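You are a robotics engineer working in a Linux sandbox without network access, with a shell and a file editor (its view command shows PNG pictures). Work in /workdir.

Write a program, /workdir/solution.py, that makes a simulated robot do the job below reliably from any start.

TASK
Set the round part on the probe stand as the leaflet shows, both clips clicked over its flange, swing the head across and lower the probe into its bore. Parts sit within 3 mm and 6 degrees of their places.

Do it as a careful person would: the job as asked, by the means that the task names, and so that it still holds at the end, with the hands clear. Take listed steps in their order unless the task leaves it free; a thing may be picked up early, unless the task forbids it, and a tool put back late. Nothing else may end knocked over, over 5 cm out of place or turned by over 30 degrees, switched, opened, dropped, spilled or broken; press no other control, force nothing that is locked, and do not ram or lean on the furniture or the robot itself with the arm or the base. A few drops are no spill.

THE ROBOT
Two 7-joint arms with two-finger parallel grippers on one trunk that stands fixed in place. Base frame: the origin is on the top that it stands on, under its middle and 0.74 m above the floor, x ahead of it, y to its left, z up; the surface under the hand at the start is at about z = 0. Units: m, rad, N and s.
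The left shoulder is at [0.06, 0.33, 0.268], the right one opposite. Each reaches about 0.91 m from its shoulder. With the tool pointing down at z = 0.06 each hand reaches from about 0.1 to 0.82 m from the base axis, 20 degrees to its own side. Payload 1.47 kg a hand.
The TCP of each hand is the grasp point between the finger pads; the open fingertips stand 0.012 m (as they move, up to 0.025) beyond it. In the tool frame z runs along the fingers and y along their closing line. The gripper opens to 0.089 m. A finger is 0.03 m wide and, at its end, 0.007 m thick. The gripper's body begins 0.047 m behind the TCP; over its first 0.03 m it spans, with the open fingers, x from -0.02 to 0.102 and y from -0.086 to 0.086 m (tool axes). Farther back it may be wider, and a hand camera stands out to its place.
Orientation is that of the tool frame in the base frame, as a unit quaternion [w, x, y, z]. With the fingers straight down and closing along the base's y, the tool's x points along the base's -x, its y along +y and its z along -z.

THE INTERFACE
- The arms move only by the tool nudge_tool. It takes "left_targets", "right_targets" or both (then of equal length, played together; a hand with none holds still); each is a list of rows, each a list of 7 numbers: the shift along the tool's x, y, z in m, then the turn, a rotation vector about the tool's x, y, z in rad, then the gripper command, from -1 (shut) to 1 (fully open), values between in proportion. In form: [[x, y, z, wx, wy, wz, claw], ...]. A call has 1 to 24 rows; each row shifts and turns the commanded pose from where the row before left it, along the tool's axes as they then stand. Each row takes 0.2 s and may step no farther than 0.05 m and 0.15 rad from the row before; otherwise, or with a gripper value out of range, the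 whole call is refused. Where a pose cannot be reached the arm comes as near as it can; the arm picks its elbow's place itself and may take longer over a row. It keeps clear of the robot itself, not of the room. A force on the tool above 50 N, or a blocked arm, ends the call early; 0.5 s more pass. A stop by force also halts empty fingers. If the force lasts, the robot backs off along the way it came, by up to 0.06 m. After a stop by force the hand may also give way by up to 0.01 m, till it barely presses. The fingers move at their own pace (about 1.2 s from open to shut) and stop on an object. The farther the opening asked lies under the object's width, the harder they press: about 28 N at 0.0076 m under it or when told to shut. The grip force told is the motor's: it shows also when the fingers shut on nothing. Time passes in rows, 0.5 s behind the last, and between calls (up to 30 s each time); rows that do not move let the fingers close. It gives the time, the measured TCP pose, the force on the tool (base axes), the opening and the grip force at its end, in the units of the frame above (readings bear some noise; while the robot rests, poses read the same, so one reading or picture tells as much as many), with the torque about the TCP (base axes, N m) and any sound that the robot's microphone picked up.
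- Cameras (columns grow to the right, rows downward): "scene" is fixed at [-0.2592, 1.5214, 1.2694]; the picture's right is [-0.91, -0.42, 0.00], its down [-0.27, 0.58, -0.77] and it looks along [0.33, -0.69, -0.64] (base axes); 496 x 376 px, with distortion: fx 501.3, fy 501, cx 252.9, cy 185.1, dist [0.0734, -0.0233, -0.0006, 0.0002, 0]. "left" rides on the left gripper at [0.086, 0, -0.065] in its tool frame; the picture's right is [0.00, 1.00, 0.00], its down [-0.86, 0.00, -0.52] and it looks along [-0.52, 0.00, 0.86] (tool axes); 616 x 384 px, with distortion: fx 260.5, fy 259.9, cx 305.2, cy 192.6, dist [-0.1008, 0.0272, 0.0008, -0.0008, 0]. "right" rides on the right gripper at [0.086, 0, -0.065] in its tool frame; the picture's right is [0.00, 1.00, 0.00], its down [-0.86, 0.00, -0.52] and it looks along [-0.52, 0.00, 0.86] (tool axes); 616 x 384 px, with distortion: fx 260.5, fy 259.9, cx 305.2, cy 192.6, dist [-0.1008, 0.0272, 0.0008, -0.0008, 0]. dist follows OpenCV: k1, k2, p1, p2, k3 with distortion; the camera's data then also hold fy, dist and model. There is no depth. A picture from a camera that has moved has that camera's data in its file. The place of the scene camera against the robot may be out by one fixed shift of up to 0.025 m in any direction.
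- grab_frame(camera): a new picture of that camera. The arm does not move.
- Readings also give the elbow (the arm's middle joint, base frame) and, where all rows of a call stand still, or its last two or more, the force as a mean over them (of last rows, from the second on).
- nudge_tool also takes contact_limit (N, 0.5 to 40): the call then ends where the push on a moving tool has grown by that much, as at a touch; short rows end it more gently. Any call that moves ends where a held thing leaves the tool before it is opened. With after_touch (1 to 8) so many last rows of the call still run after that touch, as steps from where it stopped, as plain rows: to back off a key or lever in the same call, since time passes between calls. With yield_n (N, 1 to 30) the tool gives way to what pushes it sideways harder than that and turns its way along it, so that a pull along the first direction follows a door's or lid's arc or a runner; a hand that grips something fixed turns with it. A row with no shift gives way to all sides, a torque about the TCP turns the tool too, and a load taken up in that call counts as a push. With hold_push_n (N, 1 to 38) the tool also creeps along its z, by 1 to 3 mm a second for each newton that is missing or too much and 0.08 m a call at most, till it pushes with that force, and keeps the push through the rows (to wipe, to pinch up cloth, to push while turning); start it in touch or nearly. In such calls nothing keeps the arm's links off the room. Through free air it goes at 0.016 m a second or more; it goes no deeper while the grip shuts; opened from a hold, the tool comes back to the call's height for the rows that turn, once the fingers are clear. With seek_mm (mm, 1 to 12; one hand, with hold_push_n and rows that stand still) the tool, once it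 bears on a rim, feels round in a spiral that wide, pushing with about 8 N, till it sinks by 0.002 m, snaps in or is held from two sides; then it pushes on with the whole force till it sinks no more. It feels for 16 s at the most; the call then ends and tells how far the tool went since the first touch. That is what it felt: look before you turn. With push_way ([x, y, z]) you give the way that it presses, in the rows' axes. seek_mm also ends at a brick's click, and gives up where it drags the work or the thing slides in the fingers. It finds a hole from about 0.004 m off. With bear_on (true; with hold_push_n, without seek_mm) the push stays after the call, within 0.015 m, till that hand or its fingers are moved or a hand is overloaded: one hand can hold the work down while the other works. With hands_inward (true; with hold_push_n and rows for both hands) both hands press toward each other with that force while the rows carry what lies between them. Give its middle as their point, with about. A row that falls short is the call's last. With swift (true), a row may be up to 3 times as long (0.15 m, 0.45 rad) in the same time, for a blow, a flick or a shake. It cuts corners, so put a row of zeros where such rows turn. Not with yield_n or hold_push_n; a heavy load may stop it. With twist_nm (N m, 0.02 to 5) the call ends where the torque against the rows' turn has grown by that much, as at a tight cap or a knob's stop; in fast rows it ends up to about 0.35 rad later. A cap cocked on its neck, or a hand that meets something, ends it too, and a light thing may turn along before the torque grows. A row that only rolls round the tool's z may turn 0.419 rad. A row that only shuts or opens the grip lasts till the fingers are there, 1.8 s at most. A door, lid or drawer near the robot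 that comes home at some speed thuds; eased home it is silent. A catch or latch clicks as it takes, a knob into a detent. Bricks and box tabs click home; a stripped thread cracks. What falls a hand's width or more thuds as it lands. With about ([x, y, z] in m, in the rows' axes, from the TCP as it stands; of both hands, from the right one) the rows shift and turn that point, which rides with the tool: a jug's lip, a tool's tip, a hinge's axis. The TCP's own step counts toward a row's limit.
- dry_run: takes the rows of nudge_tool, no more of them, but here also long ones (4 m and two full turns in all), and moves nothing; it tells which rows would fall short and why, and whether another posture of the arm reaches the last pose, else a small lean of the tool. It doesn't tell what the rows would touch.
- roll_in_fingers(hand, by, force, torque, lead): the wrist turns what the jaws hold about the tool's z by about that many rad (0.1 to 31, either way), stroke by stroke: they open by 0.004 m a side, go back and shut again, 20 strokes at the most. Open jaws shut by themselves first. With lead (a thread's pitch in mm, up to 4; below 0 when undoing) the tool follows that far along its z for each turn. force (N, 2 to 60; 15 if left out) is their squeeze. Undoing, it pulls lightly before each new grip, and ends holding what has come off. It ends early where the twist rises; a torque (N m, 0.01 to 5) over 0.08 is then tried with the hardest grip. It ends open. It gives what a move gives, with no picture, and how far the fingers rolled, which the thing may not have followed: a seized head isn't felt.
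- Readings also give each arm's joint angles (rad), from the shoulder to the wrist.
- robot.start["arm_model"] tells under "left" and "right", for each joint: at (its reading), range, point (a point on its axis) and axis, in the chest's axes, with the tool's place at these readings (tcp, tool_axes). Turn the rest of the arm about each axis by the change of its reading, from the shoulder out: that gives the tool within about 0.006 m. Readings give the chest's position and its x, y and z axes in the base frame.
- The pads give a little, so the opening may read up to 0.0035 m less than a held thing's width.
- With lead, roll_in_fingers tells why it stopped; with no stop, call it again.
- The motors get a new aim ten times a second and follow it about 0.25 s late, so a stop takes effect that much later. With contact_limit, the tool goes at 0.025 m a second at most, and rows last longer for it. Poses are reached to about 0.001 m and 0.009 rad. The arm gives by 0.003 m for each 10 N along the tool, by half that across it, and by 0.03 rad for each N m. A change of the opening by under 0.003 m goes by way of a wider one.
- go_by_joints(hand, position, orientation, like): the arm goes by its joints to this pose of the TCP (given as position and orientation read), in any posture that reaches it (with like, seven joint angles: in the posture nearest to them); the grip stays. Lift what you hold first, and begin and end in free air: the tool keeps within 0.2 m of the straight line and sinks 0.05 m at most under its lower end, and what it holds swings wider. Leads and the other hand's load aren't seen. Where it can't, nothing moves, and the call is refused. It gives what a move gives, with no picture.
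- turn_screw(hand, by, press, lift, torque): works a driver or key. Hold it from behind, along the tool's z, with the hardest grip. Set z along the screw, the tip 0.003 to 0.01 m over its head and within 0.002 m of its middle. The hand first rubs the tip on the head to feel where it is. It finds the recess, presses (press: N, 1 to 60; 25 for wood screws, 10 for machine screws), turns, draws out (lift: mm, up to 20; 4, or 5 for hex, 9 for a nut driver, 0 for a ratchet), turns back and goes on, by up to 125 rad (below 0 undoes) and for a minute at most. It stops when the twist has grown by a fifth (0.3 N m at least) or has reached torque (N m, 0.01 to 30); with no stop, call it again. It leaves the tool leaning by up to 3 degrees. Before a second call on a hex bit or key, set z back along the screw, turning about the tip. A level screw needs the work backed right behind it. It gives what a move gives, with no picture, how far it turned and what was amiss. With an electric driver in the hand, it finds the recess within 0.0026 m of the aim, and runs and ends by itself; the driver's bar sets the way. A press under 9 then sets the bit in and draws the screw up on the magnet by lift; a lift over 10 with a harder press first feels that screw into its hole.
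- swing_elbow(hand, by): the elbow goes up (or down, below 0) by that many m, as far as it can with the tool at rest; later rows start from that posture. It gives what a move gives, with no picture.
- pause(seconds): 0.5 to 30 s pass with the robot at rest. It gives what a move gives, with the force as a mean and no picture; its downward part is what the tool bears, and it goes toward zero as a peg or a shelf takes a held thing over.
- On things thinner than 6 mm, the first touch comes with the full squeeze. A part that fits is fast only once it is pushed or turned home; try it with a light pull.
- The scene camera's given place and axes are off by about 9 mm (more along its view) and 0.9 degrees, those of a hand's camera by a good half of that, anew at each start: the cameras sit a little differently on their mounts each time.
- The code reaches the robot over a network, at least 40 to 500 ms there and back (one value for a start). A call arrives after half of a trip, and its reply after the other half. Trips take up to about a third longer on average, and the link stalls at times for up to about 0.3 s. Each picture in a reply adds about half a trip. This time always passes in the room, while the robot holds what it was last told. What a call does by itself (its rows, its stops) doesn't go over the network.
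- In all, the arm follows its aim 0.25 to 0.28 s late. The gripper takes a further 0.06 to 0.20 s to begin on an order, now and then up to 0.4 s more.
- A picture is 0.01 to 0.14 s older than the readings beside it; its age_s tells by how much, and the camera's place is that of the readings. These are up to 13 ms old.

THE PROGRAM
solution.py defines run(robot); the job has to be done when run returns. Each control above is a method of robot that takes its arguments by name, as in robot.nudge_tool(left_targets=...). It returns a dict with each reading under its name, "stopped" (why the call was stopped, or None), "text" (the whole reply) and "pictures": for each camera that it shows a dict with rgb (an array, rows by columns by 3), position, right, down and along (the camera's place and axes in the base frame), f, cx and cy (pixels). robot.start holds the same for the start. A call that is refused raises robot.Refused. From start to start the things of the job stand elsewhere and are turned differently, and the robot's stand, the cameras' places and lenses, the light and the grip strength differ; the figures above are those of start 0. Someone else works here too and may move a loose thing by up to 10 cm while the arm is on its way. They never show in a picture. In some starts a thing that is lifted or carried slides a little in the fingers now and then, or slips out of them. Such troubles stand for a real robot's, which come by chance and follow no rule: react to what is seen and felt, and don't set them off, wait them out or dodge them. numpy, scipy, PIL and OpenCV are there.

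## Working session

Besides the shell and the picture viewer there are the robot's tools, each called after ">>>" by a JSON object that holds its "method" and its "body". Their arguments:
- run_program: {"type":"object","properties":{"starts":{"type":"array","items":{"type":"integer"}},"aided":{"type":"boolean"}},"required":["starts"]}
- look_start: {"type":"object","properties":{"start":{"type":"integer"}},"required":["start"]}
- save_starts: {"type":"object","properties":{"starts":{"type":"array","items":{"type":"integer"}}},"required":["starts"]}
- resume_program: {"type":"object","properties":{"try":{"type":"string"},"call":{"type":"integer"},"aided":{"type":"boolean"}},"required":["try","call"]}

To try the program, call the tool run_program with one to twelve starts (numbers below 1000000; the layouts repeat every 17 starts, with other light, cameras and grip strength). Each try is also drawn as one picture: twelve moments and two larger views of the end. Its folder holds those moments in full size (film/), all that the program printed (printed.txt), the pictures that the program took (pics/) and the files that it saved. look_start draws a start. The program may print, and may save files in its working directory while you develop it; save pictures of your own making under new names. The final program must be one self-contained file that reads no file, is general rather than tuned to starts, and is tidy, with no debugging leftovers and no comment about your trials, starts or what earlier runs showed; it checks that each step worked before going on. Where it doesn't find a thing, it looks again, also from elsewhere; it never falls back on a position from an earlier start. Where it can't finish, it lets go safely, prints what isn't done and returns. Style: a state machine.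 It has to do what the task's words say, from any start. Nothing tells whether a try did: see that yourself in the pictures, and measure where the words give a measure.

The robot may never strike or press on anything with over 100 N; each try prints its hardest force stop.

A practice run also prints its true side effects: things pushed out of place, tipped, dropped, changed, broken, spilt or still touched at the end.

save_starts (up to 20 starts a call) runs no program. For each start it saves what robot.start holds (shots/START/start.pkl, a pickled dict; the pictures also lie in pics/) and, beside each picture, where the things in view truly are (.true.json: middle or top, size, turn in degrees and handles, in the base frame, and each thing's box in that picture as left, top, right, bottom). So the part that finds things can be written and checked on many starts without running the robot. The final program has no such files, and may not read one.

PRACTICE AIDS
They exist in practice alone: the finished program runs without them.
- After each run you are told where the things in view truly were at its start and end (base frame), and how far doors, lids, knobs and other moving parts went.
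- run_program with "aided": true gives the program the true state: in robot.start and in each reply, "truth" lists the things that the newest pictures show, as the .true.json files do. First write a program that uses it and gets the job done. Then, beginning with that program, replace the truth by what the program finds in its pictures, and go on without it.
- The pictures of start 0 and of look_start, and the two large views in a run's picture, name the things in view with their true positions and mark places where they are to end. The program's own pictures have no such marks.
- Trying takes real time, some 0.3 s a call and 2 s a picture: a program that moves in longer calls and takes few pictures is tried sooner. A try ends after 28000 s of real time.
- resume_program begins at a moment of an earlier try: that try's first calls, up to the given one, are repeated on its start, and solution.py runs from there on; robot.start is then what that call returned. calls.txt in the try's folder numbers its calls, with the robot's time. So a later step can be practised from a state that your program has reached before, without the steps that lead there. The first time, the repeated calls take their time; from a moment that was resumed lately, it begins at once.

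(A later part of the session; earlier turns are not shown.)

>>> {"method": "run_program", "body": {"starts": [85,81,82,76]}}

```text
start 85: the program ran to its end; ended at 1137 s after 642 calls; force stops 0; side effects: none; picture: runs/038_start85/film.png
truly, at the start (base frame, m): glass insert middle [0.332, 0.675, 0.007], turned 53.0 degrees; round part middle [0.126, 0.548, 0.012], turned -125.0 degrees; centring pin middle [0.351, 0.215, 0.019], turned -169.0 degrees; centring pin middle [0.081, 0.405, 0.019], turned -157.0 degrees; centring pin middle [0.16, 0.37, 0.006], turned -149.0 degrees; stage clip middle [0.198, 0.33, 0.007], turned -29.0 degrees; stage clip middle [0.348, 0.356, 0.007], turned -23.0 degrees; blue mandrel middle [0.058, 0.75, 0.025], turned 90.0 degrees; blue mandrel middle [0.112, 0.75, 0.025], turned 90.0 degrees; blue mandrel middle [0.058, 0.804, 0.025], turned 90.0 degrees; datum ball middle [0.166, 0.75, 0.031], turned 90.0 degrees; blue mandrel middle [0.112, 0.804, 0.025], turned 90.0 degrees; datum ball middle [0.166, 0.804, 0.031], turned 90.0 degrees; carrying knob middle [-0.01, 0.818, 0.02], turned 90.0 degrees; mandrel holder middle [0.139, 0.777, 0.01], turned -90.0 degrees; leaflet middle [0.623, -0.115, 0.133], turned -90.0 degrees
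truly, at the end (base frame, m): round part middle [0.264, 0.518, 0.061], turned -152.0 degrees; centring pin middle [0.239, 0.544, 0.047], turned -146.0 degrees; centring pin middle [0.239, 0.493, 0.047], turned -40.0 degrees; stage clip middle [0.264, 0.477, 0.052], turned -179.0 degrees; stage clip middle [0.264, 0.559, 0.052], turned 1.0 degrees; small probe head middle [0.304, 0.502, 0.15], slid to 0.05 (shut 0.0, open 0.05); swivel column middle [0.386, 0.518, 0.118], turned to 90.0 degrees (shut 0.0, open 90.0); pin holder middle [0.269, 0.34, 0.01], turned -90.0 degrees; datum ball middle [0.166, 0.75, 0.031], turned 90.0 degrees; leaflet middle [0.586, 0.473, 0.133], turned -99.0 degrees; mandrel holder middle [0.139, 0.777, 0.01], turned -90.0 degrees
truly, parts that move: small probe head slides from 0 (shut) to 50 (open) mm: 0 at the start, 0 to 50 on the way, 50 at the end; swivel column turns from 0 (shut) to 90 (open) degrees: 0 at the start, 0 to 90 on the way, 90 at the end
setback: the right clip has sprung out again
done: the part is clipped to the stand and the probe is in its bore
real 1472 cpu 165 seated 7

start 81: the program ran to its end; ended at 1389 s after 726 calls; force stops 0; side effects: none; picture: runs/038_start81/film.png
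truly, at the start (base frame, m): glass insert middle [0.348, 0.656, 0.007], turned 74.0 degrees; round part middle [0.406, 0.361, 0.012], turned 32.0 degrees; centring pin middle [0.205, 0.208, 0.006], turned 5.0 degrees; centring pin middle [0.197, 0.25, 0.006], turned 163.0 degrees; centring pin middle [0.16, 0.486, 0.019], turned 88.0 degrees; stage clip middle [0.325, 0.248, 0.007], turned 110.0 degrees; stage clip middle [0.24, 0.615, 0.007], turned 47.0 degrees; blue mandrel middle [0.058, 0.75, 0.025], turned 90.0 degrees; blue mandrel middle [0.112, 0.75, 0.025], turned 90.0 degrees; blue mandrel middle [0.058, 0.804, 0.025], turned 90.0 degrees; blue mandrel middle [0.112, 0.804, 0.025], turned 90.0 degrees; datum ball middle [0.166, 0.75, 0.031], turned 90.0 degrees; datum ball middle [0.166, 0.804, 0.031], turned 90.0 degrees; carrying knob middle [-0.01, 0.818, 0.02], turned 90.0 degrees; mandrel holder middle [0.139, 0.777, 0.01], turned -90.0 degrees; datum ball middle [0.22, 0.804, 0.031], turned 90.0 degrees
truly, at the end (base frame, m): round part middle [0.263, 0.519, 0.061], turned 65.0 degrees; centring pin middle [0.238, 0.543, 0.047], turned -22.0 degrees; centring pin middle [0.239, 0.493, 0.047], turned -42.0 degrees; centring pin middle [0.299, 0.518, 0.047], turned 140.0 degrees; stage clip middle [0.263, 0.559, 0.052], turned -2.0 degrees; stage clip middle [0.264, 0.478, 0.052], turned -179.0 degrees; small probe head middle [0.304, 0.503, 0.15], slid to 0.05 (shut 0.0, open 0.05); swivel column middle [0.386, 0.518, 0.118], turned to 89.7 degrees (shut 0.0, open 90.0); pin holder middle [0.258, 0.332, 0.01], turned -93.0 degrees; leaflet middle [0.623, 0.413, 0.133], turned -91.0 degrees
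truly, parts that move: small probe head slides from 0 (shut) to 50 (open) mm: 0 at the start, 0 to 50 on the way, 50 at the end; swivel column turns from 0 (shut) to 90 (open) degrees: 0 at the start, 0 to 90 on the way, 89.7 at the end
setback: the arm stopped on its way (stopped (left hand): the held thing left the tool; the commanded pose is now the measured one)
done: the part is clipped to the stand and the probe is in its bore
real 1686 cpu 188 seated 7

start 82: the program ran to its end; ended at 1274 s after 657 calls; force stops 0; side effects: none; picture: runs/038_start82/film.png
truly, at the start (base frame, m): glass insert middle [0.2, 0.463, 0.007], turned 4.0 degrees; round part middle [0.389, 0.182, 0.012], turned 174.0 degrees; centring pin middle [0.259, 0.228, 0.019], turned -23.0 degrees; centring pin middle [0.096, 0.436, 0.019], turned -71.0 degrees; centring pin middle [0.214, 0.001, 0.019], turned 47.0 degrees; stage clip middle [0.148, 0.231, 0.007], turned -82.0 degrees; stage clip middle [0.376, 0.107, 0.007], turned -74.0 degrees; leaflet middle [0.594, 0.181, 0.133], turned -88.0 degrees; swivel column middle [0.386, 0.318, 0.118], turned to 0.0 degrees (shut 0.0, open 90.0); pin holder middle [0.269, 0.14, 0.01], turned -90.0 degrees; clear window ring middle [0.436, -0.129, 0.004], turned 90.0 degrees; small probe head middle [0.37, 0.4, 0.2], slid to 0.0 (shut 0.0, open 0.05); carrying knob middle [-0.01, 0.68, 0.02], turned 90.0 degrees; black thumb nut middle [0.014, 0.742, 0.007], turned 90.0 degrees; blue mandrel middle [0.058, 0.604, 0.025], turned 90.0 degrees; blue mandrel middle [0.112, 0.604, 0.025], turned 90.0 degrees
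truly, at the end (base frame, m): glass insert middle [0.264, 0.319, 0.042], turned -97.0 degrees; round part middle [0.264, 0.318, 0.061], turned -24.0 degrees; centring pin middle [0.3, 0.318, 0.047], turned 119.0 degrees; centring pin middle [0.239, 0.293, 0.047], turned 162.0 degrees; centring pin middle [0.239, 0.344, 0.047], turned 96.0 degrees; stage clip middle [0.264, 0.278, 0.052], turned 180.0 degrees; stage clip middle [0.264, 0.359, 0.052], turned -1.0 degrees; small probe head middle [0.304, 0.303, 0.15], slid to 0.05 (shut 0.0, open 0.05); swivel column middle [0.386, 0.318, 0.118], turned to 89.9 degrees (shut 0.0, open 90.0); blue mandrel middle [0.112, 0.55, 0.025], turned 90.0 degrees; mandrel holder middle [0.139, 0.577, 0.01], turned -90.0 degrees; blue mandrel middle [0.058, 0.55, 0.025], turned 90.0 degrees; blue mandrel middle [0.112, 0.604, 0.025], turned 90.0 degrees; blue mandrel middle [0.058, 0.604, 0.025], turned 90.0 degrees; pin holder middle [0.269, 0.138, 0.01], turned -87.0 degrees; carrying knob middle [-0.01, 0.618, 0.02], turned 90.0 degrees
truly, parts that move: swivel column turns from 0 (shut) to 90 (open) degrees: 0 at the start, 0 to 90 on the way, 89.9 at the end; small probe head slides from 0 (shut) to 50 (open) mm: 0 at the start, 0 to 50 on the way, 50 at the end
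setback: no centring pin is to be seen
setback: the left clip does not sit as it should
done: the part is clipped to the stand and the probe is in its bore
real 1547 cpu 161 seated 7

start 76: the program ran to its end; ended at 1047 s after 645 calls; force stops 0; side effects: none; picture: runs/038_start76/film.png
truly, at the start (base frame, m): glass insert middle [0.379, 0.482, 0.007], turned 31.0 degrees; round part middle [0.168, 0.769, 0.012], turned -67.0 degrees; centring pin middle [0.239, 0.523, 0.012], turned -69.0 degrees; centring pin middle [0.309, 0.311, 0.019], turned 180.0 degrees; centring pin middle [0.272, 0.348, 0.006], turned 166.0 degrees; stage clip middle [0.244, 0.33, 0.007], turned -178.0 degrees; stage clip middle [0.154, 0.65, 0.007], turned -67.0 degrees; lamp housing middle [0.291, -0.015, 0.037], turned -90.0 degrees; leaflet middle [0.623, -0.015, 0.133], turned -90.0 degrees; clear window ring middle [0.436, 0.171, 0.004], turned 90.0 degrees; small probe head middle [0.37, 0.7, 0.2], slid to 0.0 (shut 0.0, open 0.05); blue mandrel middle [0.058, 0.85, 0.025], turned 90.0 degrees; blue mandrel middle [0.112, 0.85, 0.025], turned 90.0 degrees; datum ball middle [0.166, 0.85, 0.031], turned 90.0 degrees; blue bezel middle [0.276, 0.188, 0.004], turned -90.0 degrees; blue mandrel middle [0.058, 0.904, 0.025], turned 90.0 degrees
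truly, at the end (base frame, m): glass insert middle [0.264, 0.617, 0.042], turned -35.0 degrees; round part middle [0.265, 0.617, 0.061], turned 151.0 degrees; centring pin middle [0.239, 0.593, 0.047], turned 22.0 degrees; centring pin middle [0.3, 0.618, 0.047], turned 105.0 degrees; centring pin middle [0.239, 0.644, 0.047], turned 161.0 degrees; stage clip middle [0.264, 0.659, 0.052], turned -2.0 degrees; stage clip middle [0.264, 0.577, 0.052], turned 179.0 degrees; small probe head middle [0.304, 0.603, 0.15], slid to 0.05 (shut 0.0, open 0.05); swivel column middle [0.386, 0.618, 0.118], turned to 89.6 degrees (shut 0.0, open 90.0); pin holder middle [0.269, 0.44, 0.01], turned -90.0 degrees; leaflet middle [0.566, 0.465, 0.133], turned -96.0 degrees; datum ball middle [0.166, 0.85, 0.031], turned 90.0 degrees; blue bezel middle [0.276, 0.188, 0.004], turned -90.0 degrees
truly, parts that move: small probe head slides from 0 (shut) to 50 (open) mm: 0 at the start, 0 to 50 on the way, 50 at the end; swivel column turns from 0 (shut) to 90 (open) degrees: 0 at the start, 0 to 90 on the way, 89.6 at the end
setback: the left clip has sprung out again
setback: the arm stopped on its way (stopped (left hand): the held thing left the tool; the commanded pose is now the measured one)
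setback: the arm stopped on its way (stopped (left hand): the held thing left the tool; the commanded pose is now the measured one)
done: the part is clipped to the stand and the probe is in its bore
real 1452 cpu 180 seated 7
```

```bash
cd /workdir; cat src/a_geom.py src/b_arm.py
```

```text
"""Mount the round part on the probe stand, clip it, swing the head across and lower the probe.

Units are m, rad, N and s.  A pose is a 4 x 4 matrix; unless named otherwise it is in the base frame.
"""
import contextlib
import copy
import itertools
import re
from dataclasses import dataclass, replace
from functools import cached_property

import cv2
import numpy as np
from scipy import ndimage
from scipy.linalg import block_diag
from scipy.spatial.transform import Rotation

MM = 0.001
DEG = np.pi / 180
UP = np.array([0.0, 0.0, 1.0])


class Setback(Exception):
    """A step did not work out; the state machine may try it again."""


class NoWay(Setback):
    """The arm cannot get to a pose; another one may do."""


# ---------------------------------------------------------------- poses

def turn(axis, angle):
    """Pose(s) turned about the axis 0, 1 or 2."""
    angle = np.asarray(angle, float)
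    i, j = (axis + 1) % 3, (axis + 2) % 3
    out = np.tile(np.eye(4), angle.shape + (1, 1))
    out[..., i, i] = out[..., j, j] = np.cos(angle)
    out[..., j, i] = np.sin(angle)
    out[..., i, j] = -np.sin(angle)
    return out


def shift(*offset):
    """Pose(s) shifted by three numbers or by vector(s)."""
    offset = np.asarray(offset[0] if len(offset) == 1 else offset, float)
    out = np.tile(np.eye(4), offset.shape[:-1] + (1, 1))
    out[..., :3, 3] = offset
    return out


def motion(step):
    """Pose(s) from six numbers: a shift and a rotation vector."""
    step = np.array(step, float)
    out = shift(step[..., :3])
    out[..., :3, :3] = Rotation.from_rotvec(step[..., 3:].reshape(-1, 3)).as_matrix().reshape(step.shape[:-1] + (3, 3))
    return out


def inverse(pose):
    return np.linalg.inv(pose)


def difference(start, end):
    """The six numbers that lead from one pose to another, in the first one's axes."""
    step = inverse(start) @ end
    return np.concatenate([step[:3, 3], Rotation.from_matrix(step[:3, :3]).as_rotvec()])


def apply(pose, points):
    """Points (M x 3) carried by one pose (gives M x 3) or by N poses (gives N x M x 3)."""
    points = np.asarray(points, float)
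    if points.ndim == 1:
        return pose[..., :3, :3] @ points + pose[..., :3, 3]
    return points @ np.swapaxes(pose[..., :3, :3], -1, -2) + pose[..., None, :3, 3]


def length(vectors):
    return np.sqrt(np.einsum("...i,...i", vectors, vectors))


def extent(points):
    """The lowest and the highest corner of the box round some points (M x 3)."""
    columns = np.ascontiguousarray(points.T)
    return columns.min(1, initial=np.inf), columns.max(1, initial=-np.inf)


def wrap(angle):
    return (angle + np.pi) % (2 * np.pi) - np.pi


def heading(vector):
    return np.arctan2(vector[..., 1], vector[..., 0])


def ramp(values, zero, one):
    return np.clip((values - zero) / (one - zero), 0, 1)


def circle(radius, z=0.0, count=32):
    angles = np.arange(count) * 2 * np.pi / count
    return np.stack([radius * np.cos(angles), radius * np.sin(angles), np.full(count, z)], 1)


# ---------------------------------------------------------------- shapes

class Box:
    """A box between two corners (given in mm)."""

    def __init__(self, low, high, colour=None):
        self.low, self.high, self.colour = np.array(low) * MM, np.array(high) * MM, colour
        self.vertices = np.array(list(itertools.product(*zip(self.low, self.high))))

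    def distance(self, points):
        beyond = np.maximum(self.low - points, points - self.high)
        most = np.maximum(np.maximum(beyond[..., 0], beyond[..., 1]), beyond[..., 2])
        return length(np.maximum(beyond, 0)) + np.minimum(most, 0)


class Round:
    """An upright cylinder or cone between two heights (given in mm)."""

    def __init__(self, heights, radii, colour=None, at=(0, 0)):
        self.heights, self.radii = np.array(heights) * MM, np.broadcast_to(radii, 2) * MM
        self.at, self.colour = np.array([*at, 0]) * MM, colour
        self.vertices = np.vstack([circle(r, z) for r, z in zip(self.radii, self.heights)]) + self.at

    def distance(self, points):
        z = points[..., 2]
        out = length(points[..., :2] - self.at[:2]) - np.interp(z, self.heights, self.radii)
        over = np.maximum(self.heights[0] - z, z - self.heights[1])
        return np.sqrt(np.maximum(out, 0) ** 2 + np.maximum(over, 0) ** 2) + np.minimum(np.maximum(out, over), 0)


class Shape:
    """A rigid body made of convex pieces."""

    def __init__(self, *pieces):
        self.pieces = pieces
        self.vertices = np.vstack([piece.vertices for piece in pieces])
        self.middle = (self.vertices.min(0) + self.vertices.max(0)) / 2
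        self.reach = length(self.vertices - self.middle).max()
        self.bounds = np.array([[piece.vertices.min(0), piece.vertices.max(0)] for piece in pieces])
        self.core = np.vstack([0.4 * p.vertices[::len(p.vertices) // 8] + 0.6 * p.vertices.mean(0) for p in pieces])

    def distance(self, pose, points, horizon):
        """Distance of points (M x 3) from the body; those beyond the horizon read as the horizon."""
        out = np.full(len(points), horizon)
        near = length(points - apply(pose, self.middle)) < self.reach + horizon
        if near.any():
            local = (points[near] - pose[:3, 3]) @ pose[:3, :3]
            low, high = extent(local)
            gaps = length(np.maximum(np.maximum(self.bounds[:, 0] - high, low - self.bounds[:, 1]), 0))
            out[near] = np.min([out[near]] + [p.distance(local) for p, gap in zip(self.pieces, gaps) if gap < horizon], 0)
        return out


def spheres(*chains):
    """Rows of centre and radius from chains of (from, to, radius, count), given in mm."""
    return np.array([[*centre, radius] for start, end, radius, count in chains
                     for centre in np.linspace(start, end, count)]) * MM



def lowest(poses, body):
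    """How high a body of spheres is over the table at each of some poses."""
    return (poses[..., 2, :3] @ body[:, :3].T - body[:, 3]).min(-1) + poses[..., 2, 3]

# ---------------------------------------------------------------- the robot's build

FULL_GAP = 0.0888
PAD_HALF_WIDTH, PAD_LENGTH, PAD_THICKNESS = 0.015, 0.038, 0.007
UPPER_ARM, FOREARM, WRIST = (0.0525, 0, 0.293), (-0.0775, 0, 0.3425), (-0.076, 0, 0.247)
HAND_BODY = spheres(((14, -42, -57), (14, 42, -57), 14, 5), ((-14, -42, -57), (-14, 42, -57), 14, 5),
                    ((0, -24, -85), (0, 24, -85), 32, 3), ((0, -16, -120), (0, 16, -120), 36, 2),
                    ((-45, 0, -90), (-45, 0, -106), 20, 2), ((92, 0, -78), (92, 0, -78), 23, 1),
                    ((70, 0, -100), (50, 0, -113), 12, 2))
LINKS = {1: spheres(((0, 10, 0), (0, -75, 0), 47, 3), ((0, -80, 50), (0, -75, 105), 42, 2),
                    ((0, -35, 120), (0, 0, 125), 45, 2), ((0, 0, 165), (0, 0, 200), 45, 2)),
         2: spheres(((-35, -12, -60), (0, -35, 0), 45, 3)),
         3: spheres(((0, 10, 0), (0, 80, 0), 43, 3), ((-25, 75, 35), (-70, 65, 100), 40, 3),
                    ((-77, 20, 120), (-77, 0, 185), 40, 3)),
         4: spheres(((0, 10, -135), (0, 60, -85), 35, 3), ((0, 65, -45), (0, 65, 0), 34, 2)),
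         5: spheres(((0, 25, 0), (0, -40, 0), 37, 3), ((-38, -20, 0), (-38, -20, 35), 36, 2),
                    ((-76, 0, -3), (-76, 0, 95), 40, 4))}
PEDESTAL = Shape(Round((0, 12), 64), Round((12, 270), (46, 52)), Box((-85, -25, 10), (-40, 25, 50)))
GUARD, GUARD_RADIUS = spheres(((17, 0, 55), (17, 0, 55), 70, 1), ((8, 0, 137), (8, 0, 137), 63, 1)), 0.066
MAST = Shape(Round((0, 110), 52), Box((-145, -35, 85), (85, 35, 125)), Box((-70, -20, 120), (20, 20, 330)),
             Box((-120, -20, 330), (-30, 20, 540)), Box((-180, -20, 540), (-80, 20, 800)))


def fingertip(gap):
    """How far the fingertips stand beyond the TCP: the fingers swing on parallel links."""
    return np.sqrt(0.055 ** 2 - (gap / 2 - 0.0089) ** 2) - 0.030


def finger_spheres(gap, fine=False):
    """Both fingers with their knuckles; the fine model follows the pads to about a millimetre."""
    y, z = gap / 2 / MM, fingertip(gap) / MM
    chains = [((-7, y + 11, z - 43), (7, y + 11, z - 43), 10, 2),
              ((0, y + 26, z - 58), (0, 50 + 0.62 * y, z - 72), 13, 2)]
    if fine:
        chains += [((-12, y + 3.5, z - back), (12, y + 3.5, z - back), 3.5, 7) for back in (3.5, 8, 13, 19, 26, 33)]
        chains += [((-14, y + out, z - 1), (14, y + out, z - 1), 1, 7) for out in (1, 6)]
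        chains += [((x, y + 9, z - 9), (x, y + 9, z - 30), 4, 4) for x in (-5, 5)]
    else:
        chains += [((x, y + 5, z - 7), (x, y + 5, z - 27), 9, 3) for x in (-8, 8)]
    one = spheres(*chains)
    return np.vstack([one, one * [1, -1, 1, 1]])


def hand_spheres(gap):
    return np.vstack([HAND_BODY, finger_spheres(gap)])


class Kinematics:
    """One arm: seven joints that turn in turn about z and y when it stands straight up."""

    def __init__(self, model, chest):
        self.shoulder = np.array(model["point"][0]) + chest
        self.sense = np.where(np.arange(7) % 2, 1, np.sign(model["axis"][0][2]))
        self.low, self.high = np.array(model["range"]).T
        self.base = shift(self.shoulder * [1, 1, 0])
        self.owner = np.concatenate([np.full(len(s), joint) for joint, s in LINKS.items()])

    def frames(self, joints):
        """The frames of the first six links and of the tool (N x 7 x 4 x 4)."""
        joints = np.atleast_2d(joints) * self.sense
        offsets = {0: self.shoulder, 2: UPPER_ARM, 4: FOREARM, 6: WRIST}
        frame, out = np.eye(4), []
        for j in range(7):
            step = turn(1 if j % 2 else 2, joints[:, j] + (np.pi if j == 6 else 0))
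            if j == 2:
                frame = frame @ step @ shift(offsets[j])
            else:
                frame = frame @ shift(offsets[j]) @ step if j in offsets else frame @ step
            out.append(frame)
        return np.stack(out, 1)

    def postures(self, pose, last=np.linspace(-2.9, 2.9, 88)):
        """The postures that reach a tool pose, for a row of angles of the last joint."""
        hand = pose @ turn(2, np.pi - last * self.sense[6])
        to_wrist = apply(hand, -np.array(WRIST)) - self.shoulder
        hand, hinge = hand[:, :3, :3], hand[:, :3, 1]
        upper, fore = length(UPPER_ARM), length(FOREARM)
        straight = np.arctan2(UPPER_ARM[0], UPPER_ARM[2]) - np.arctan2(FOREARM[0], FOREARM[2])
        found = []
        with np.errstate(invalid="ignore"):
            elbow = straight + np.arccos((length(to_wrist) ** 2 - upper ** 2 - fore ** 2) / (2 * upper * fore))
            unbend = turn(1, -elbow)[:, :3, :3]
            local = unbend @ UPPER_ARM + FOREARM
            flat = to_wrist - (to_wrist * hinge).sum(1, keepdims=True) * hinge
            span = length(flat)[:, None]
            cosine = local[:, 2:] / span
            for side in (1, -1):
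                z = (cosine * flat + side * np.sqrt(1 - cosine ** 2) * np.cross(hinge, flat)) / span
                x = (to_wrist - local[:, 2:] * z) / local[:, :1]
                forearm = np.stack([x, np.cross(z, x), z], 2)
                arm, wrist = forearm @ unbend, forearm.transpose(0, 2, 1) @ hand
                for way in (1, -1):
                    found.append(np.stack([
                        heading(way * arm[:, :, 2]), way * np.arccos(np.clip(arm[:, 2, 2], -1, 1)),
                        np.arctan2(way * arm[:, 2, 1], -way * arm[:, 2, 0]), elbow,
                        np.arctan2(-wrist[:, 0, 1], wrist[:, 1, 1]), np.arctan2(-wrist[:, 2, 0], wrist[:, 2, 2]),
                        last * self.sense[6]], 1) * self.sense)
            found = np.concatenate(found)
            return found[self.slack(found) > 0.02]

    def slack(self, joints):
        """How far the joints are from the nearest end of their ranges."""
        return np.minimum(joints - self.low, self.high - joints).min(-1)

    def link_spheres(self, frames):
        """Centres (N x M x 3) and radii of the spheres that fill the links."""
        centres = np.concatenate([apply(frames[:, joint], s[:, :3]) for joint, s in LINKS.items()], 1)
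        return centres, np.concatenate([s[:, 3] for s in LINKS.values()])

    def pedestal_room(self, centres, radii):
        return (PEDESTAL.pieces[1].distance(centres - self.base[:3, 3]) - radii).min(-1)

    def hand_room(self, poses, hand):
        """Room to spare between the hand and the zone round the pedestal that the controller keeps it out of."""
        centres = apply(poses, hand[:, :3]) - self.base[:3, 3]
        bulges = length(centres[..., None, :] - GUARD[:, :3]) - GUARD[:, 3]
        return (np.minimum(bulges.min(-1), length(centres[..., :2]) - GUARD_RADIUS) - hand[:, 3]).min(-1)

    def self_room(self, frames, hand):
        """Room to spare between the outer end of the arm and its own pedestal and upper links."""
        centres, radii = self.link_spheres(frames)
        wrist = self.owner >= 4
        room = np.minimum(self.hand_room(frames[:, 6], hand), self.pedestal_room(centres[:, wrist], radii[wrist] + 0.028))
        centres = np.concatenate([centres, apply(frames[:, 6], hand[:, :3])], 1)
        radii = np.concatenate([radii, hand[:, 3]])
        owner = np.concatenate([self.owner, np.full(len(hand), 6)])
        for first, second in ((owner <= 2, owner >= 4), (owner == 3, owner == 6)):
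            a, b = centres[:, first], centres[:, second]
            square = (a * a).sum(-1)[:, :, None] + (b * b).sum(-1)[:, None] - 2 * a @ b.transpose(0, 2, 1)
            room = np.minimum(room, (np.sqrt(square) - radii[first, None] - radii[second]).min((1, 2)) - 0.03)
        return room
```

```bash
cd /workdir; for s in 85 81 82 76; do echo == $s; ./lg 038_start$s | grep '^#' | grep -v STATE | cut -c1-170 | head -70; done
```

```text
== 85
# cpu 35
# cam [-2.8 -2.3 -1.8 0.8 -1.5 -5.8] stand [263.3 517.9 0. ]
# holder q0.73 mid [268.2 340.2 10. ] tilt 0.0 axis 0 x 0/0
# glass insert q0.78 mid [331.1 674.5 7. ] tilt 0.0 axis -11 x -75/-0
# centring pin q0.75 mid [159.9 369.7 6. ] tilt 90.0 axis 120 x 30/19
# centring pin q0.73 mid [ 80. 404.8 18.9] tilt 8.1 axis 9 x -162/8
# centring pin q0.73 mid [350.5 214. 18.9] tilt 10.6 axis 115 x 77/-8
# round part q0.67 mid [125.7 547.3 12. ] tilt 0.0 axis -43 x 168/0
# clip q0.61 mid [346.2 356. 7.9] tilt 87.3 axis -76 x -166/2
# clip q0.50 mid [198.2 330.6 8.3] tilt 90.6 axis -156 x -66/0
# glass insert q0.79 mid [330.8 674.4 7. ] tilt 0.0 axis -71 x -77/-0
# plan the glass insert [263. 518.] 4.0 lean 40 40 width 52.0 lift [-27. 1. 48.] at [16.5 -0. 24.6]
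# load [-0.6 -0. 0.4] [-0. 0.1 0. ]
# load [-0.2 -0. 0.5] [-0. -0.2 -0. ]
# height 3.0 -> 3.0 lim 3.2 off [-0.2 0.3]
# check the glass insert 0.59 [-0.5 -0.6 -0.8 -0.2 0.8 0. ]
# centring pin q0.72 mid [ 80.4 405.5 18.5] tilt 0.0 axis 89 x -161/0
# plan the table [ 36. 624.] 2.7 lean 30 30 width 12.0 lift [ 5. 27. 48.] at [ 4.5 -0. 37.1]
# load [-0.6 -0.4 -0.4] [ 0. -0.3 0. ]
# load [-0.2 0.2 0. ] [-0. -0.2 0. ]
# centring pin q0.83 mid [ 34.6 624.3 18.5] tilt 0.0 axis -58 x 165/0
# plan centring pin 1 [299. 518.] 1.6 lean 10 10 width 12.0 lift [ 0. 0. 45.] at [ 9.6 -0. 39.6]
# load [-0.6 -0.2 -0.5] [ 0. -1.5 0. ]
# load [0. 0.3 0.6] [ 0. -1.2 0. ]
# height -0.2 -> -0.2 lim 2.9 off [0.2 0.6]
# check centring pin 1 0.61 [-0.1 0.5 0. 0. 0. -0. ]
# centring pin q0.80 mid [350. 215.3 18.5] tilt 0.0 axis 28 x 112/-0
# plan centring pin 2 [238. 543.] 1.0 lean 0 0 width 12.0 lift [ 0. 0. 45.] at [ 9. 0. 41.4]
# load [-0.3 0.3 -0.8] [-0. -1.5 -0. ]
# load [-0.2 0.2 0.4] [ 0. -1.1 -0. ]
# height 0.2 -> 0.2 lim 2.0 off [0.4 0.6]
# check centring pin 2 0.65 [-0.1 0.5 0. 0. 0. -0. ]
# holder q0.73 mid [267.8 340.1 10. ] tilt 0.0 axis 0 x -0/0
# centring pin q0.76 mid [159.4 370.6 6. ] tilt 90.0 axis 121 x 31/41
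# plan the table [160. 657.] 9.6 lean 50 50 width 12.0 lift [-3. 27. 48.] at [ 4.5 0. 39.5]
# load [-0.1 0.5 0.4] [ 0. -0.1 -0. ]
# load [-1.7 -0.4 0.3] [ 0. -0.2 -0. ]
# centring pin q0.76 mid [144.5 649.8 6. ] tilt 90.0 axis -151 x 119/-83
# plan the holder [238. 294.] 9.4 lean 60 30 width 12.0 lift [ 0. -0. 45.] at [ 1.5 0. 43.1]
# load [-1.7 -0.1 0.6] [ 0. -0.1 -0. ]
# load [ 0.1 -0.2 0.6] [ 0. -0.3 0. ]
# height 3.3 -> 3.3 lim 7.7 off [0.7 0.1]
# centring pin q0.66 mid [238.2 294.5 26.5] tilt 0.0 axis 0 x 142/0
# plan centring pin 3 [238. 493.] 1.8 lean 10 10 width 12.0 lift [ 0. 0. 45.] at [12.6 0. 42.6]
# load [-0.3 -0. -0.2] [-0. -0.4 -0. ]
# load [-0.3 -0.3 0.5] [ 0. -1.4 0. ]
# height 11.1 -> 0.0 lim 2.0 off [0.4 0. ]
# check centring pin 3 0.6 [-0. 0.5 0. 0. 0. -0. ]
# round part q0.72 mid [125. 548.1 12. ] tilt 0.0 axis 31 x 72/-0
# plan the round part [263. 518.] 2.0 lean 0 0 width 36.6 lift [ 0. -0. 45.] at [ 0. 0. 37.2]
# load [-0. 0.4 -0.8] [-0. -1.5 0. ]
# load [ 0.5 -0.2 0.6] [ 0. -0.8 0. ]
# height 0.0 -> 0.0 lim 2.0 off [ 0. -0.]
# check the round part 0.57 [-0.8 1.3 0.2 2.7 1.2 -0. ]
# holder q0.73 mid [267.7 340.1 10. ] tilt 0.0 axis 0 x -0/0
# clip q0.63 mid [346.7 355.9 6.6] tilt 85.2 axis -78 x -168/-4
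# plan the holder [238. 294.] 3.8 lean 5 80 width 16.0 lift [-0. -0. 45.] at [-51.9 -0. 27.5]
# load [-0. 0.2 -0.4] [-0. -0.3 0. ]
# load [-1.7 -0.1 0.1] [ 0. 0.3 -0. ]
# height -0.2 -> -0.2 lim 2.0 off [0.4 0. ]
# clip q0.60 mid [245. 300.4 32. ] tilt 0.0 axis 0 x 45/0
# plan the left clip [263. 568.] 2.1 lean 20 20 width 16.0 lift [ 0. 0. 45.] at [16.9 -0. 60.1]
# load [0.1 0.1 0.3] [ 0. -0.1 0. ]
# load [-0.1 -0. 0.3] [ 0. -0.5 0. ]
# height 9.9 -> 0.4 lim 4.0 off [ 1.1 -0.3]
# check the left clip 0.59 [-0.2 -0.3 0. 0. 0. 3. ]
# holder q0.73 mid [267.9 339.7 10. ] tilt 0.0 axis 0 x 0/0
# clip q0.59 mid [198.3 329.8 7.4] tilt 87.5 axis -155 x -65/-1
# plan the table [398. 217.] 6.2 lean 22 22 width 16.0 lift [ 0. -0. 45.] at [50.1 -0. 6.6]
# load [ 0.1 -0.1 0.3] [-0. -0.9 0. ]
== 81
# cpu 35
# cam [ 0.2 -2.9 -1.5 1.5 -4.9 5.8] stand [263.8 518.2 0. ]
# holder q0.74 mid [257.8 332.7 10. ] tilt 0.0 axis 0 x -3/0
# glass insert q0.77 mid [347.8 656.1 7. ] tilt 0.0 axis 100 x 168/-0
# centring pin q0.69 mid [204.8 208.4 6. ] tilt 90.0 axis -86 x -176/54
# centring pin q0.67 mid [196.8 250.2 6. ] tilt 90.0 axis -106 x -16/73
# centring pin q0.65 mid [160.4 485.5 18.5] tilt 0.0 axis 45 x 23/-0
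# round part q0.76 mid [406.4 361. 12. ] tilt 0.0 axis -65 x 31/0
# clip q0.57 mid [239.2 614.7 7.9] tilt 84.9 axis -8 x -98/-8
# clip q0.51 mid [323.7 248.7 9. ] tilt 83.3 axis 55 x -34/-13
# glass insert q0.76 mid [347.5 656.7 7. ] tilt 0.0 axis -54 x 168/0
# head 0.85 [-0.2 0.2] now [40.7 0.1]
# glass insert q0.69 mid [348.4 656.9 7. ] tilt 0.0 axis -161 x 20/0
# plan the glass insert [264. 518.] 3.2 lean 30 30 width 52.0 lift [-0. 0. 45.] at [15.5 -0. 25.3]
# load [ 0. -0.2 0.1] [ 0. 1. -0.]
# load [-0.3 -0.2 0. ] [ 0. -0. 0.]
# height 4.2 -> 1.6 lim 3.2 off [ 0.6 -0.6]
# check the glass insert 0.67 [ 0.7 0.2 -1.3 -0.9 0.7 0. ]
# head 0.77 [40.6 0.3] now [-0.5 -0.3]
# centring pin q0.80 mid [160.6 486. 18.5] tilt 0.0 axis -33 x 24/-0
# plan centring pin 1 [299. 518.] 1.9 lean 20 20 width 12.0 lift [ 0. 0. 45.] at [16.2 0. 40.2]
# load [-0.4 0.1 -0.3] [-0. -1.1 -0. ]
# load [-0.1 0.1 0.7] [-0. -1.1 -0. ]
# height -0.0 -> -0.0 lim 2.8 off [-0.4 0.1]
# check centring pin 1 0.61 [ 0.1 -0.1 0. 0. 0. -0. ]
# holder q0.74 mid [257.7 332.8 10. ] tilt 0.0 axis 0 x -3/0
# centring pin q0.74 mid [205.8 207.3 6. ] tilt 90.0 axis -84 x 6/79
# plan centring pin 2 [239. 543.] 6.1 lean 10 80 width 12.0 lift [-0. -0. 45.] at [-23.7 0. 27.1]
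# load [-0.1 -0.4 -0.1] [0. 0.8 0. ]
# load [-0.8 -0.1 0.3] [-0. 1.1 0. ]
# height 3.4 -> 3.4 lim 8.0 off [-0.3 0.1]
# check centring pin 2 0.65 [ 0.5 -0.1 0. 0. 0. -0. ]
# holder q0.74 mid [257.8 332.4 10. ] tilt 0.0 axis 0 x -3/0
# centring pin q0.76 mid [197.4 250.6 6. ] tilt 90.0 axis -107 x -17/-11
# plan the holder [293. 301.] 10.5 lean 60 30 width 12.0 lift [ 4. -1. 45.] at [-1.5 0. 40.1]
# load [-1.8 0.2 0.2] [-0. -0.2 0. ]
# load [-0.2 -0. -0.3] [-0. 0. 0.]
# height 3.6 -> 3.6 lim 8.0 off [ 0.3 -0.1]
# centring pin q0.64 mid [293.1 300.5 26.5] tilt 0.0 axis 0 x 123/0
# plan centring pin 3 [239. 493.] 1.8 lean 0 0 width 12.0 lift [ 0. 0. 45.] at [-9. 0. 41.4]
# load [ 0. -0. 0.1] [-0. 0. -0.]
# load [-0.4 -0.1 0.2] [ 0. -1.8 0. ]
# height 0.3 -> 0.3 lim 2.0 off [ 0.1 -0. ]
# check centring pin 3 0.63 [0.5 0.5 0. 0. 0. 0. ]
# round part q0.72 mid [406.6 361. 12. ] tilt 0.0 axis 54 x -33/-0
# plan the round part [264. 518.] 1.8 lean 0 0 width 36.6 lift [ 0. 0. 45.] at [ 0. 0. 37.2]
# load [ 0.2 0.1 -0.3] [-0. -1.5 0. ]
# load [ 0.1 -0.2 -0.6] [ 0. -0.7 0. ]
# height 0.1 -> 0.1 lim 2.0 off [-0. 0.3]
# check the round part 0.63 [ 0.1 -0.1 -0.1 -1.7 -1.5 -0. ]
# holder q0.74 mid [257.9 332.5 10. ] tilt 0.0 axis 0 x -3/0
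# clip q0.70 mid [324.7 248.3 7. ] tilt 87.4 axis 56 x -34/-4
# plan the holder [226. 288.] 5.0 lean 7 80 width 16.0 lift [-0. 0. 45.] at [-51.9 0. 27.5]
# load [-0.1 0.1 -0. ] [0. 0.3 0. ]
# load [-2. 0. 0.2] [ 0. 0.5 -0. ]
# height -2.0 -> -2.0 lim 2.0 off [ 0.2 -0.3]
# clip q0.59 mid [233.5 294.4 32. ] tilt 0.0 axis 0 x 44/0
# plan the left clip [264. 568.] 2.3 lean 20 20 width 16.0 lift [ 0. 0. 45.] at [13.9 0. 60.1]
# load [ 0.2 -0.1 0.1] [-0. 0.1 -0. ]
# load [0. 0.1 0.4] [ 0. -0. -0.]
# height 9.8 -> 1.2 lim 4.0 off [-0.2 0.3]
# check the left clip 0.55 [ 0.2 -0.2 0. 0. 0. -0.1]
# holder q0.74 mid [258. 332.4 10. ] tilt 0.0 axis 0 x -3/0
# clip q0.64 mid [239.5 615.4 7.2] tilt 87.6 axis -8 x -97/-5
# plan the table [115. 649.] 1.5 lean 2 2 width 12.5 lift [ 0. 0. 45.] at [ 9. -0. 20.4]
# load [0. 0. 0.9] [-0. 0. -0.]
# load [-0.1 0.2 -0.2] [ 0. -0.1 0. ]
# clip q0.64 mid [119.8 625.6 7. ] tilt 87.5 axis -56 x -146/-4
# plan the holder [226. 288.] 4.0 lean 7 80 width 16.0 lift [ 0. 0. 45.] at [-51.9 0. 29. ]
# load [ 0. -0.2 0.1] [ 0. 0.5 -0. ]
== 82
# cpu 34
# cam [ 2.1 1.4 5.4 -1.6 -3.6 11.8] stand [264.2 318.6 0. ]
# holder q0.70 mid [269.6 140.5 10. ] tilt 0.0 axis 0 x -0/0
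# glass insert q0.63 mid [201.3 463.1 7. ] tilt 0.0 axis 165 x 22/0
# centring pin q0.76 mid [259.5 228.5 18.5] tilt 0.0 axis 177 x 96/-0
# centring pin q0.57 mid [213.5 0.3 18.9] tilt 12.4 axis 48 x -153/12
# round part q0.73 mid [389.6 182.4 12. ] tilt 0.0 axis 19 x -47/-0
# clip q0.60 mid [375.8 108.3 8.6] tilt 89.6 axis -127 x 142/4
# clip q0.52 mid [149.3 232.4 8.1] tilt 90.8 axis -138 x 132/-1
# glass insert q0.62 mid [200.5 463.4 7. ] tilt 0.0 axis -95 x 72/0
# plan the glass insert [264. 319.] 3.4 lean 10 10 width 52.0 lift [ 0. -0. 45.] at [10.2 0. 26.2]
# load [-0.3 -0.4 0.6] [0. 0.1 0. ]
# load [-1. -0.2 0.3] [-0. -0.2 -0. ]
# height 4.0 -> 1.9 lim 3.2 off [ 0.4 -0.3]
# check the glass insert 0.6 [-0.3 0.9 -1.4 0.5 0. -0. ]
# centring pin q0.79 mid [258.9 228.3 18.5] tilt 0.0 axis -58 x 97/0
# plan centring pin 1 [300. 319.] 4.4 lean 10 10 width 12.0 lift [ 0. -0. 45.] at [15.6 -0. 44.1]
# load [-0.1 -0.1 0.1] [ 0. 0. -0.]
# load [-0.8 0.1 -0.5] [-0. -1.1 0. ]
# height 11.2 -> 1.4 lim 2.0 off [-0.4 -0.7]
# check centring pin 1 0.63 [ 0. 0.8 0. 0. 0. -0. ]
# centring pin q0.66 mid [214.3 1.5 18.5] tilt 0.0 axis 113 x -64/0
# plan centring pin 2 [239. 344.] 2.1 lean 20 20 width 12.0 lift [ 0. 0. 45.] at [-19.2 0. 40.2]
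# load [-0.3 -0. 0.1] [ 0. -0.9 0. ]
# load [-0. 0.1 -0.8] [ 0. -0.4 -0. ]
# height 0.2 -> 0.2 lim 2.0 off [-0.3 0.2]
# check centring pin 2 0.64 [ 0.2 -0.1 0. 0. 0. 0. ]
# SETBACK no centring pin is to be seen
# cam [ 2.1 1.4 5.4 -1.6 -3.6 11.8] stand [264.2 318.6 0. ]
# cam [ 2.1 1.4 5.4 -1.6 -3.6 11.8] stand [264.2 318.6 0. ]
# cam [ 2.1 1.4 5.4 -1.6 -3.6 11.8] stand [264.2 318.6 0. ]
# centring pin q0.65 mid [ 96.2 436.9 18.5] tilt 0.0 axis -15 x -100/-0
# centring pin q0.72 mid [ 95.8 436.8 18.5] tilt 0.0 axis 114 x 112/-0
# plan centring pin 3 [239. 293.] 2.4 lean 40 40 width 12.0 lift [-0. 0. 45.] at [19.5 -0. 39.5]
# load [-0.3 -0.4 -0.2] [ 0. -0.3 -0. ]
# load [-0.2 0.2 -0. ] [-0. -0.2 -0. ]
# height 0.2 -> 0.2 lim 2.3 off [ 0.5 -0.3]
# check centring pin 3 0.58 [ 0.2 -0. 0. 0. 0. 0. ]
# round part q0.72 mid [389.2 182.5 12. ] tilt 0.0 axis -50 x -177/0
# plan the round part [264. 319.] 2.4 lean 0 0 width 36.6 lift [ 0. -0. 45.] at [ 9. 0. 37.2]
# load [ 0.2 -0.5 -0.3] [ 0. -1.3 0. ]
# load [-0.2 0.5 -1. ] [ 0. -1. -0.]
# height -0.1 -> -0.1 lim 2.0 off [-0.1 -0.5]
# check the round part 0.54 [-0.3 0.2 -0.3 1.8 0.5 -0. ]
# holder q0.70 mid [268.9 140.5 10. ] tilt 0.0 axis 0 x 0/0
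# clip q0.58 mid [376.2 107.7 7.6] tilt 88.9 axis -129 x 141/-6
# plan the holder [239. 95.] 4.2 lean 9 80 width 16.0 lift [-0. 0. 45.] at [-51.9 0. 29. ]
# load [0.2 0. 0.9] [0. 1. 0.]
# load [-1.7 0. 0.1] [-0. 0.2 0. ]
# height 10.5 -> -3.8 lim 2.0 off [ 2.5 -4.4]
# clip q0.60 mid [242.2 103.1 32. ] tilt 0.0 axis 0 x 80/0
# plan the left clip [264. 369.] 2.1 lean 10 10 width 16.0 lift [ 0. 0. 45.] at [10. 0. 60.4]
# load [ 0.7 -0. 2.6] [ 0. 0.1 -0. ]
# load [ 0.1 -0.1 1.1] [-0. -0.1 -0. ]
# height 11.9 -> -0.7 lim 4.0 off [-0.9 -4.7]
# SETBACK the left clip does not sit as it should
# check the left clip 0.5 [ 0.2 -0.5 0. 0. 0. -7.3]
# clip q0.53 mid [262.6 360.1 52. ] tilt 0.0 axis 0 x -98/0
# check the left clip 0.46 [ 0.1 -0.3 0. 0. 0. 1.7]
# holder q0.70 mid [269.2 137.8 10. ] tilt 0.0 axis 0 x 3/0
# clip q0.55 mid [148.7 231.5 7.2] tilt 88.1 axis -137 x 133/-5
# plan the holder [242. 91.] 7.7 lean 48 40 width 16.0 lift [ 0. -0. 45.] at [20. -0. 54.5]
# load [-1. -0.2 0.5] [ 0. -0.3 -0. ]
# load [-0.5 -0. -0.4] [-0. -0.1 -0. ]
# height 10.2 -> 0.5 lim 2.0 off [ 0. -0.2]
# clip q0.62 mid [251.1 89.1 32. ] tilt 0.0 axis 0 x -11/0
# plan the right clip [264. 269.] 1.7 lean 10 10 width 16.0 lift [ 0. 0. 45.] at [ 7. 0. 60.4]
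# load [0. 0. 0.3] [-0. -0.1 0. ]
# load [ 0.1 -0. 0.4] [ 0. -0.1 0. ]
# height 10.3 -> 0.3 lim 4.0 off [ 0.1 -0.8]
== 76
# cpu 37
# cam [ 3.7 -2. 5.8 2.5 1.3 -5.6] stand [265.3 618. 0. ]
# holder q0.71 mid [270.3 440.2 10. ] tilt 0.0 axis 0 x 0/0
# glass insert q0.78 mid [380.7 482.1 7. ] tilt 0.0 axis -20 x 19/-0
# centring pin q0.74 mid [240. 522.4 13.9] tilt 54.9 axis -91 x -151/-36
# centring pin q0.70 mid [310.8 310.3 18.5] tilt 0.0 axis 103 x -28/0
# centring pin q0.63 mid [273.2 348.5 8.4] tilt 103.0 axis -102 x -29/51
# round part q0.67 mid [169.6 768.1 12. ] tilt 0.0 axis -61 x 22/-0
# clip q0.61 mid [245.9 329.1 7. ] tilt 87.5 axis 129 x 40/-4
# clip q0.57 mid [155.9 650.8 9.2] tilt 89.0 axis -122 x 148/-11
# glass insert q0.78 mid [380.2 481.9 7. ] tilt 0.0 axis 157 x -83/0
# plan the glass insert [265. 618.] 2.3 lean 0 0 width 52.0 lift [ 0. 0. 45.] at [ 0. 0. 26.3]
# load [-0.5 0.3 0.3] [ 0. -0.1 0. ]
# load [0.1 0.3 0.8] [-0. -0.2 0. ]
# height 4.7 -> 1.8 lim 3.2 off [-1.1 -1.6]
# check the glass insert 0.55 [-0.2 -0.5 -0.1 0.2 0.6 -0. ]
# centring pin q0.76 mid [309.9 310.8 18.5] tilt 0.0 axis 3 x -171/0
# plan centring pin 1 [301. 618.] 1.6 lean 20 20 width 12.0 lift [ 0. -0. 45.] at [16.2 -0. 40.2]
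# load [-0.5 -0.3 -0.4] [-0. -1. -0.]
# load [-0.3 0. 0.5] [ 0. -1.3 0. ]
# height 11.1 -> -0.1 lim 2.8 off [-0.2 0.4]
# check centring pin 1 0.61 [ 0.2 0.4 0. 0. 0. -0. ]
# holder q0.71 mid [269.9 439.7 10. ] tilt 0.0 axis 0 x -0/0
# centring pin q0.73 mid [272.5 348.5 6. ] tilt 90.0 axis -104 x -14/52
# plan the table [ 47. 697.] 8.5 lean 0 0 width 12.0 lift [ 5. -27. 48.] at [36. -0. 20.4]
# load [-0.1 0.6 1.8] [ 0. -0.2 0. ]
# load [-0.3 -0.1 -0.4] [-0. 0.6 0. ]
# centring pin q0.74 mid [ 59.2 686.2 6. ] tilt 90.0 axis -45 x -135/-20
# plan centring pin 2 [240. 643.] 4.0 lean 10 80 width 12.0 lift [-0. -0. 45.] at [-23.7 0. 27.1]
# load [ 0.1 -0.2 0.8] [-0. 1.1 -0. ]
# load [-1.1 0.1 0.2] [ 0. -0.1 -0. ]
# height 3.9 -> 3.9 lim 8.0 off [-0.7 0.6]
# check centring pin 2 0.67 [-0.6 0.3 0. 0. 0. 0. ]
# holder q0.71 mid [269.4 440. 10. ] tilt 0.0 axis 0 x -0/0
# centring pin q0.79 mid [239.7 522.4 13.1] tilt 58.4 axis -92 x 17/27
# plan centring pin 3 [240. 593.] 4.6 lean 29 30 width 12.0 lift [ 7. -1. 45.] at [ 1.5 -0. 41.6]
# load [-0.5 0.5 1. ] [-0. 0. -0.]
# load [-0.4 0.1 -0.3] [ 0. -0.1 -0. ]
# height 12.2 -> 4.7 lim 8.0 off [-2.5 -0.5]
# check centring pin 3 0.67 [ 0.1 -0.2 0. 0. 0. -0. ]
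# round part q0.76 mid [168.5 768.8 12. ] tilt 0.0 axis -130 x -128/-0
# plan the round part [265. 618.] 1.9 lean 0 0 width 36.6 lift [-0. 0. 45.] at [ 0. -0. 37.2]
# load [-0.2 -0.1 -0.6] [-0. -1.1 -0. ]
# load [-0.3 0.6 0.3] [ 0. -0.5 0. ]
# height -0.1 -> -0.1 lim 2.0 off [ 0.1 -0.4]
# check the round part 0.55 [ 1.6 -0.6 0.2 0.4 -2.1 0. ]
# holder q0.71 mid [269.7 439.9 10. ] tilt 0.0 axis 0 x 0/0
# clip q0.55 mid [245. 329.6 7.4] tilt 89.0 axis 128 x 38/-5
# plan the table [ 69. 648.] 2.3 lean 10 10 width 12.5 lift [ 6. 5. 44.] at [ 9. -0. 21.9]
# load [ 0. -0.1 0.2] [ 0. -0. -0.]
# load [0.1 0.1 1. ] [-0. -0.2 0. ]
# clip q0.62 mid [ 60.6 623.7 6.8] tilt 86.5 axis -90 x 180/-4
# plan the left clip [265. 668.] 3.8 lean 6 80 width 16.0 lift [-0. 0. 45.] at [-51.9 -0. 29. ]
# load [ 0. -0.1 -0.1] [ 0. -0.2 -0. ]
# load [-1.6 0. 0.3] [ 0. 0.5 -0. ]
# height 1.0 -> 1.0 lim 4.0 off [-0.3 0.2]
# SETBACK the left clip has sprung out again
# clip q0.56 mid [264.9 658.4 52. ] tilt 0.0 axis 0 x -88/0
# plan the left clip [265. 668.] 1.6 lean 0 0 width 16.0 lift [ 0. 0. 45.] at [ 0. 0. 61.]
# load [0. 0.1 0.5] [-0. 0. -0.]
# load [-0.1 0.1 0.1] [-0. -0.5 0. ]
# height 11.3 -> -0.5 lim 4.0 off [-1.4 0.1]
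# check the left clip 0.54 [-0.4 -0.6 0. 0. 0. 0.1]
# holder q0.71 mid [269.9 440. 10. ] tilt 0.0 axis 0 x -0/0
# clip q0.65 mid [155.3 651. 7.1] tilt 86.9 axis -121 x 149/-2
# plan the holder [240. 486.] 4.4 lean 7 80 width 16.0 lift [-0. 0. 45.] at [-51.9 0. 29. ]
# load [ 0.1 -0. 0.1] [-0. 0.5 -0. ]
# SETBACK the arm stopped on its way (stopped (left hand): the held thing left the tool; the commanded pose is now the measured one)
# cam [ 3.7 -2. 5.8 2.5 1.3 -5.6] stand [265.3 618. 0. ]
# clip q0.72 mid [155.9 505.2 16.5] tilt 87.6 axis 71 x 167/69
```

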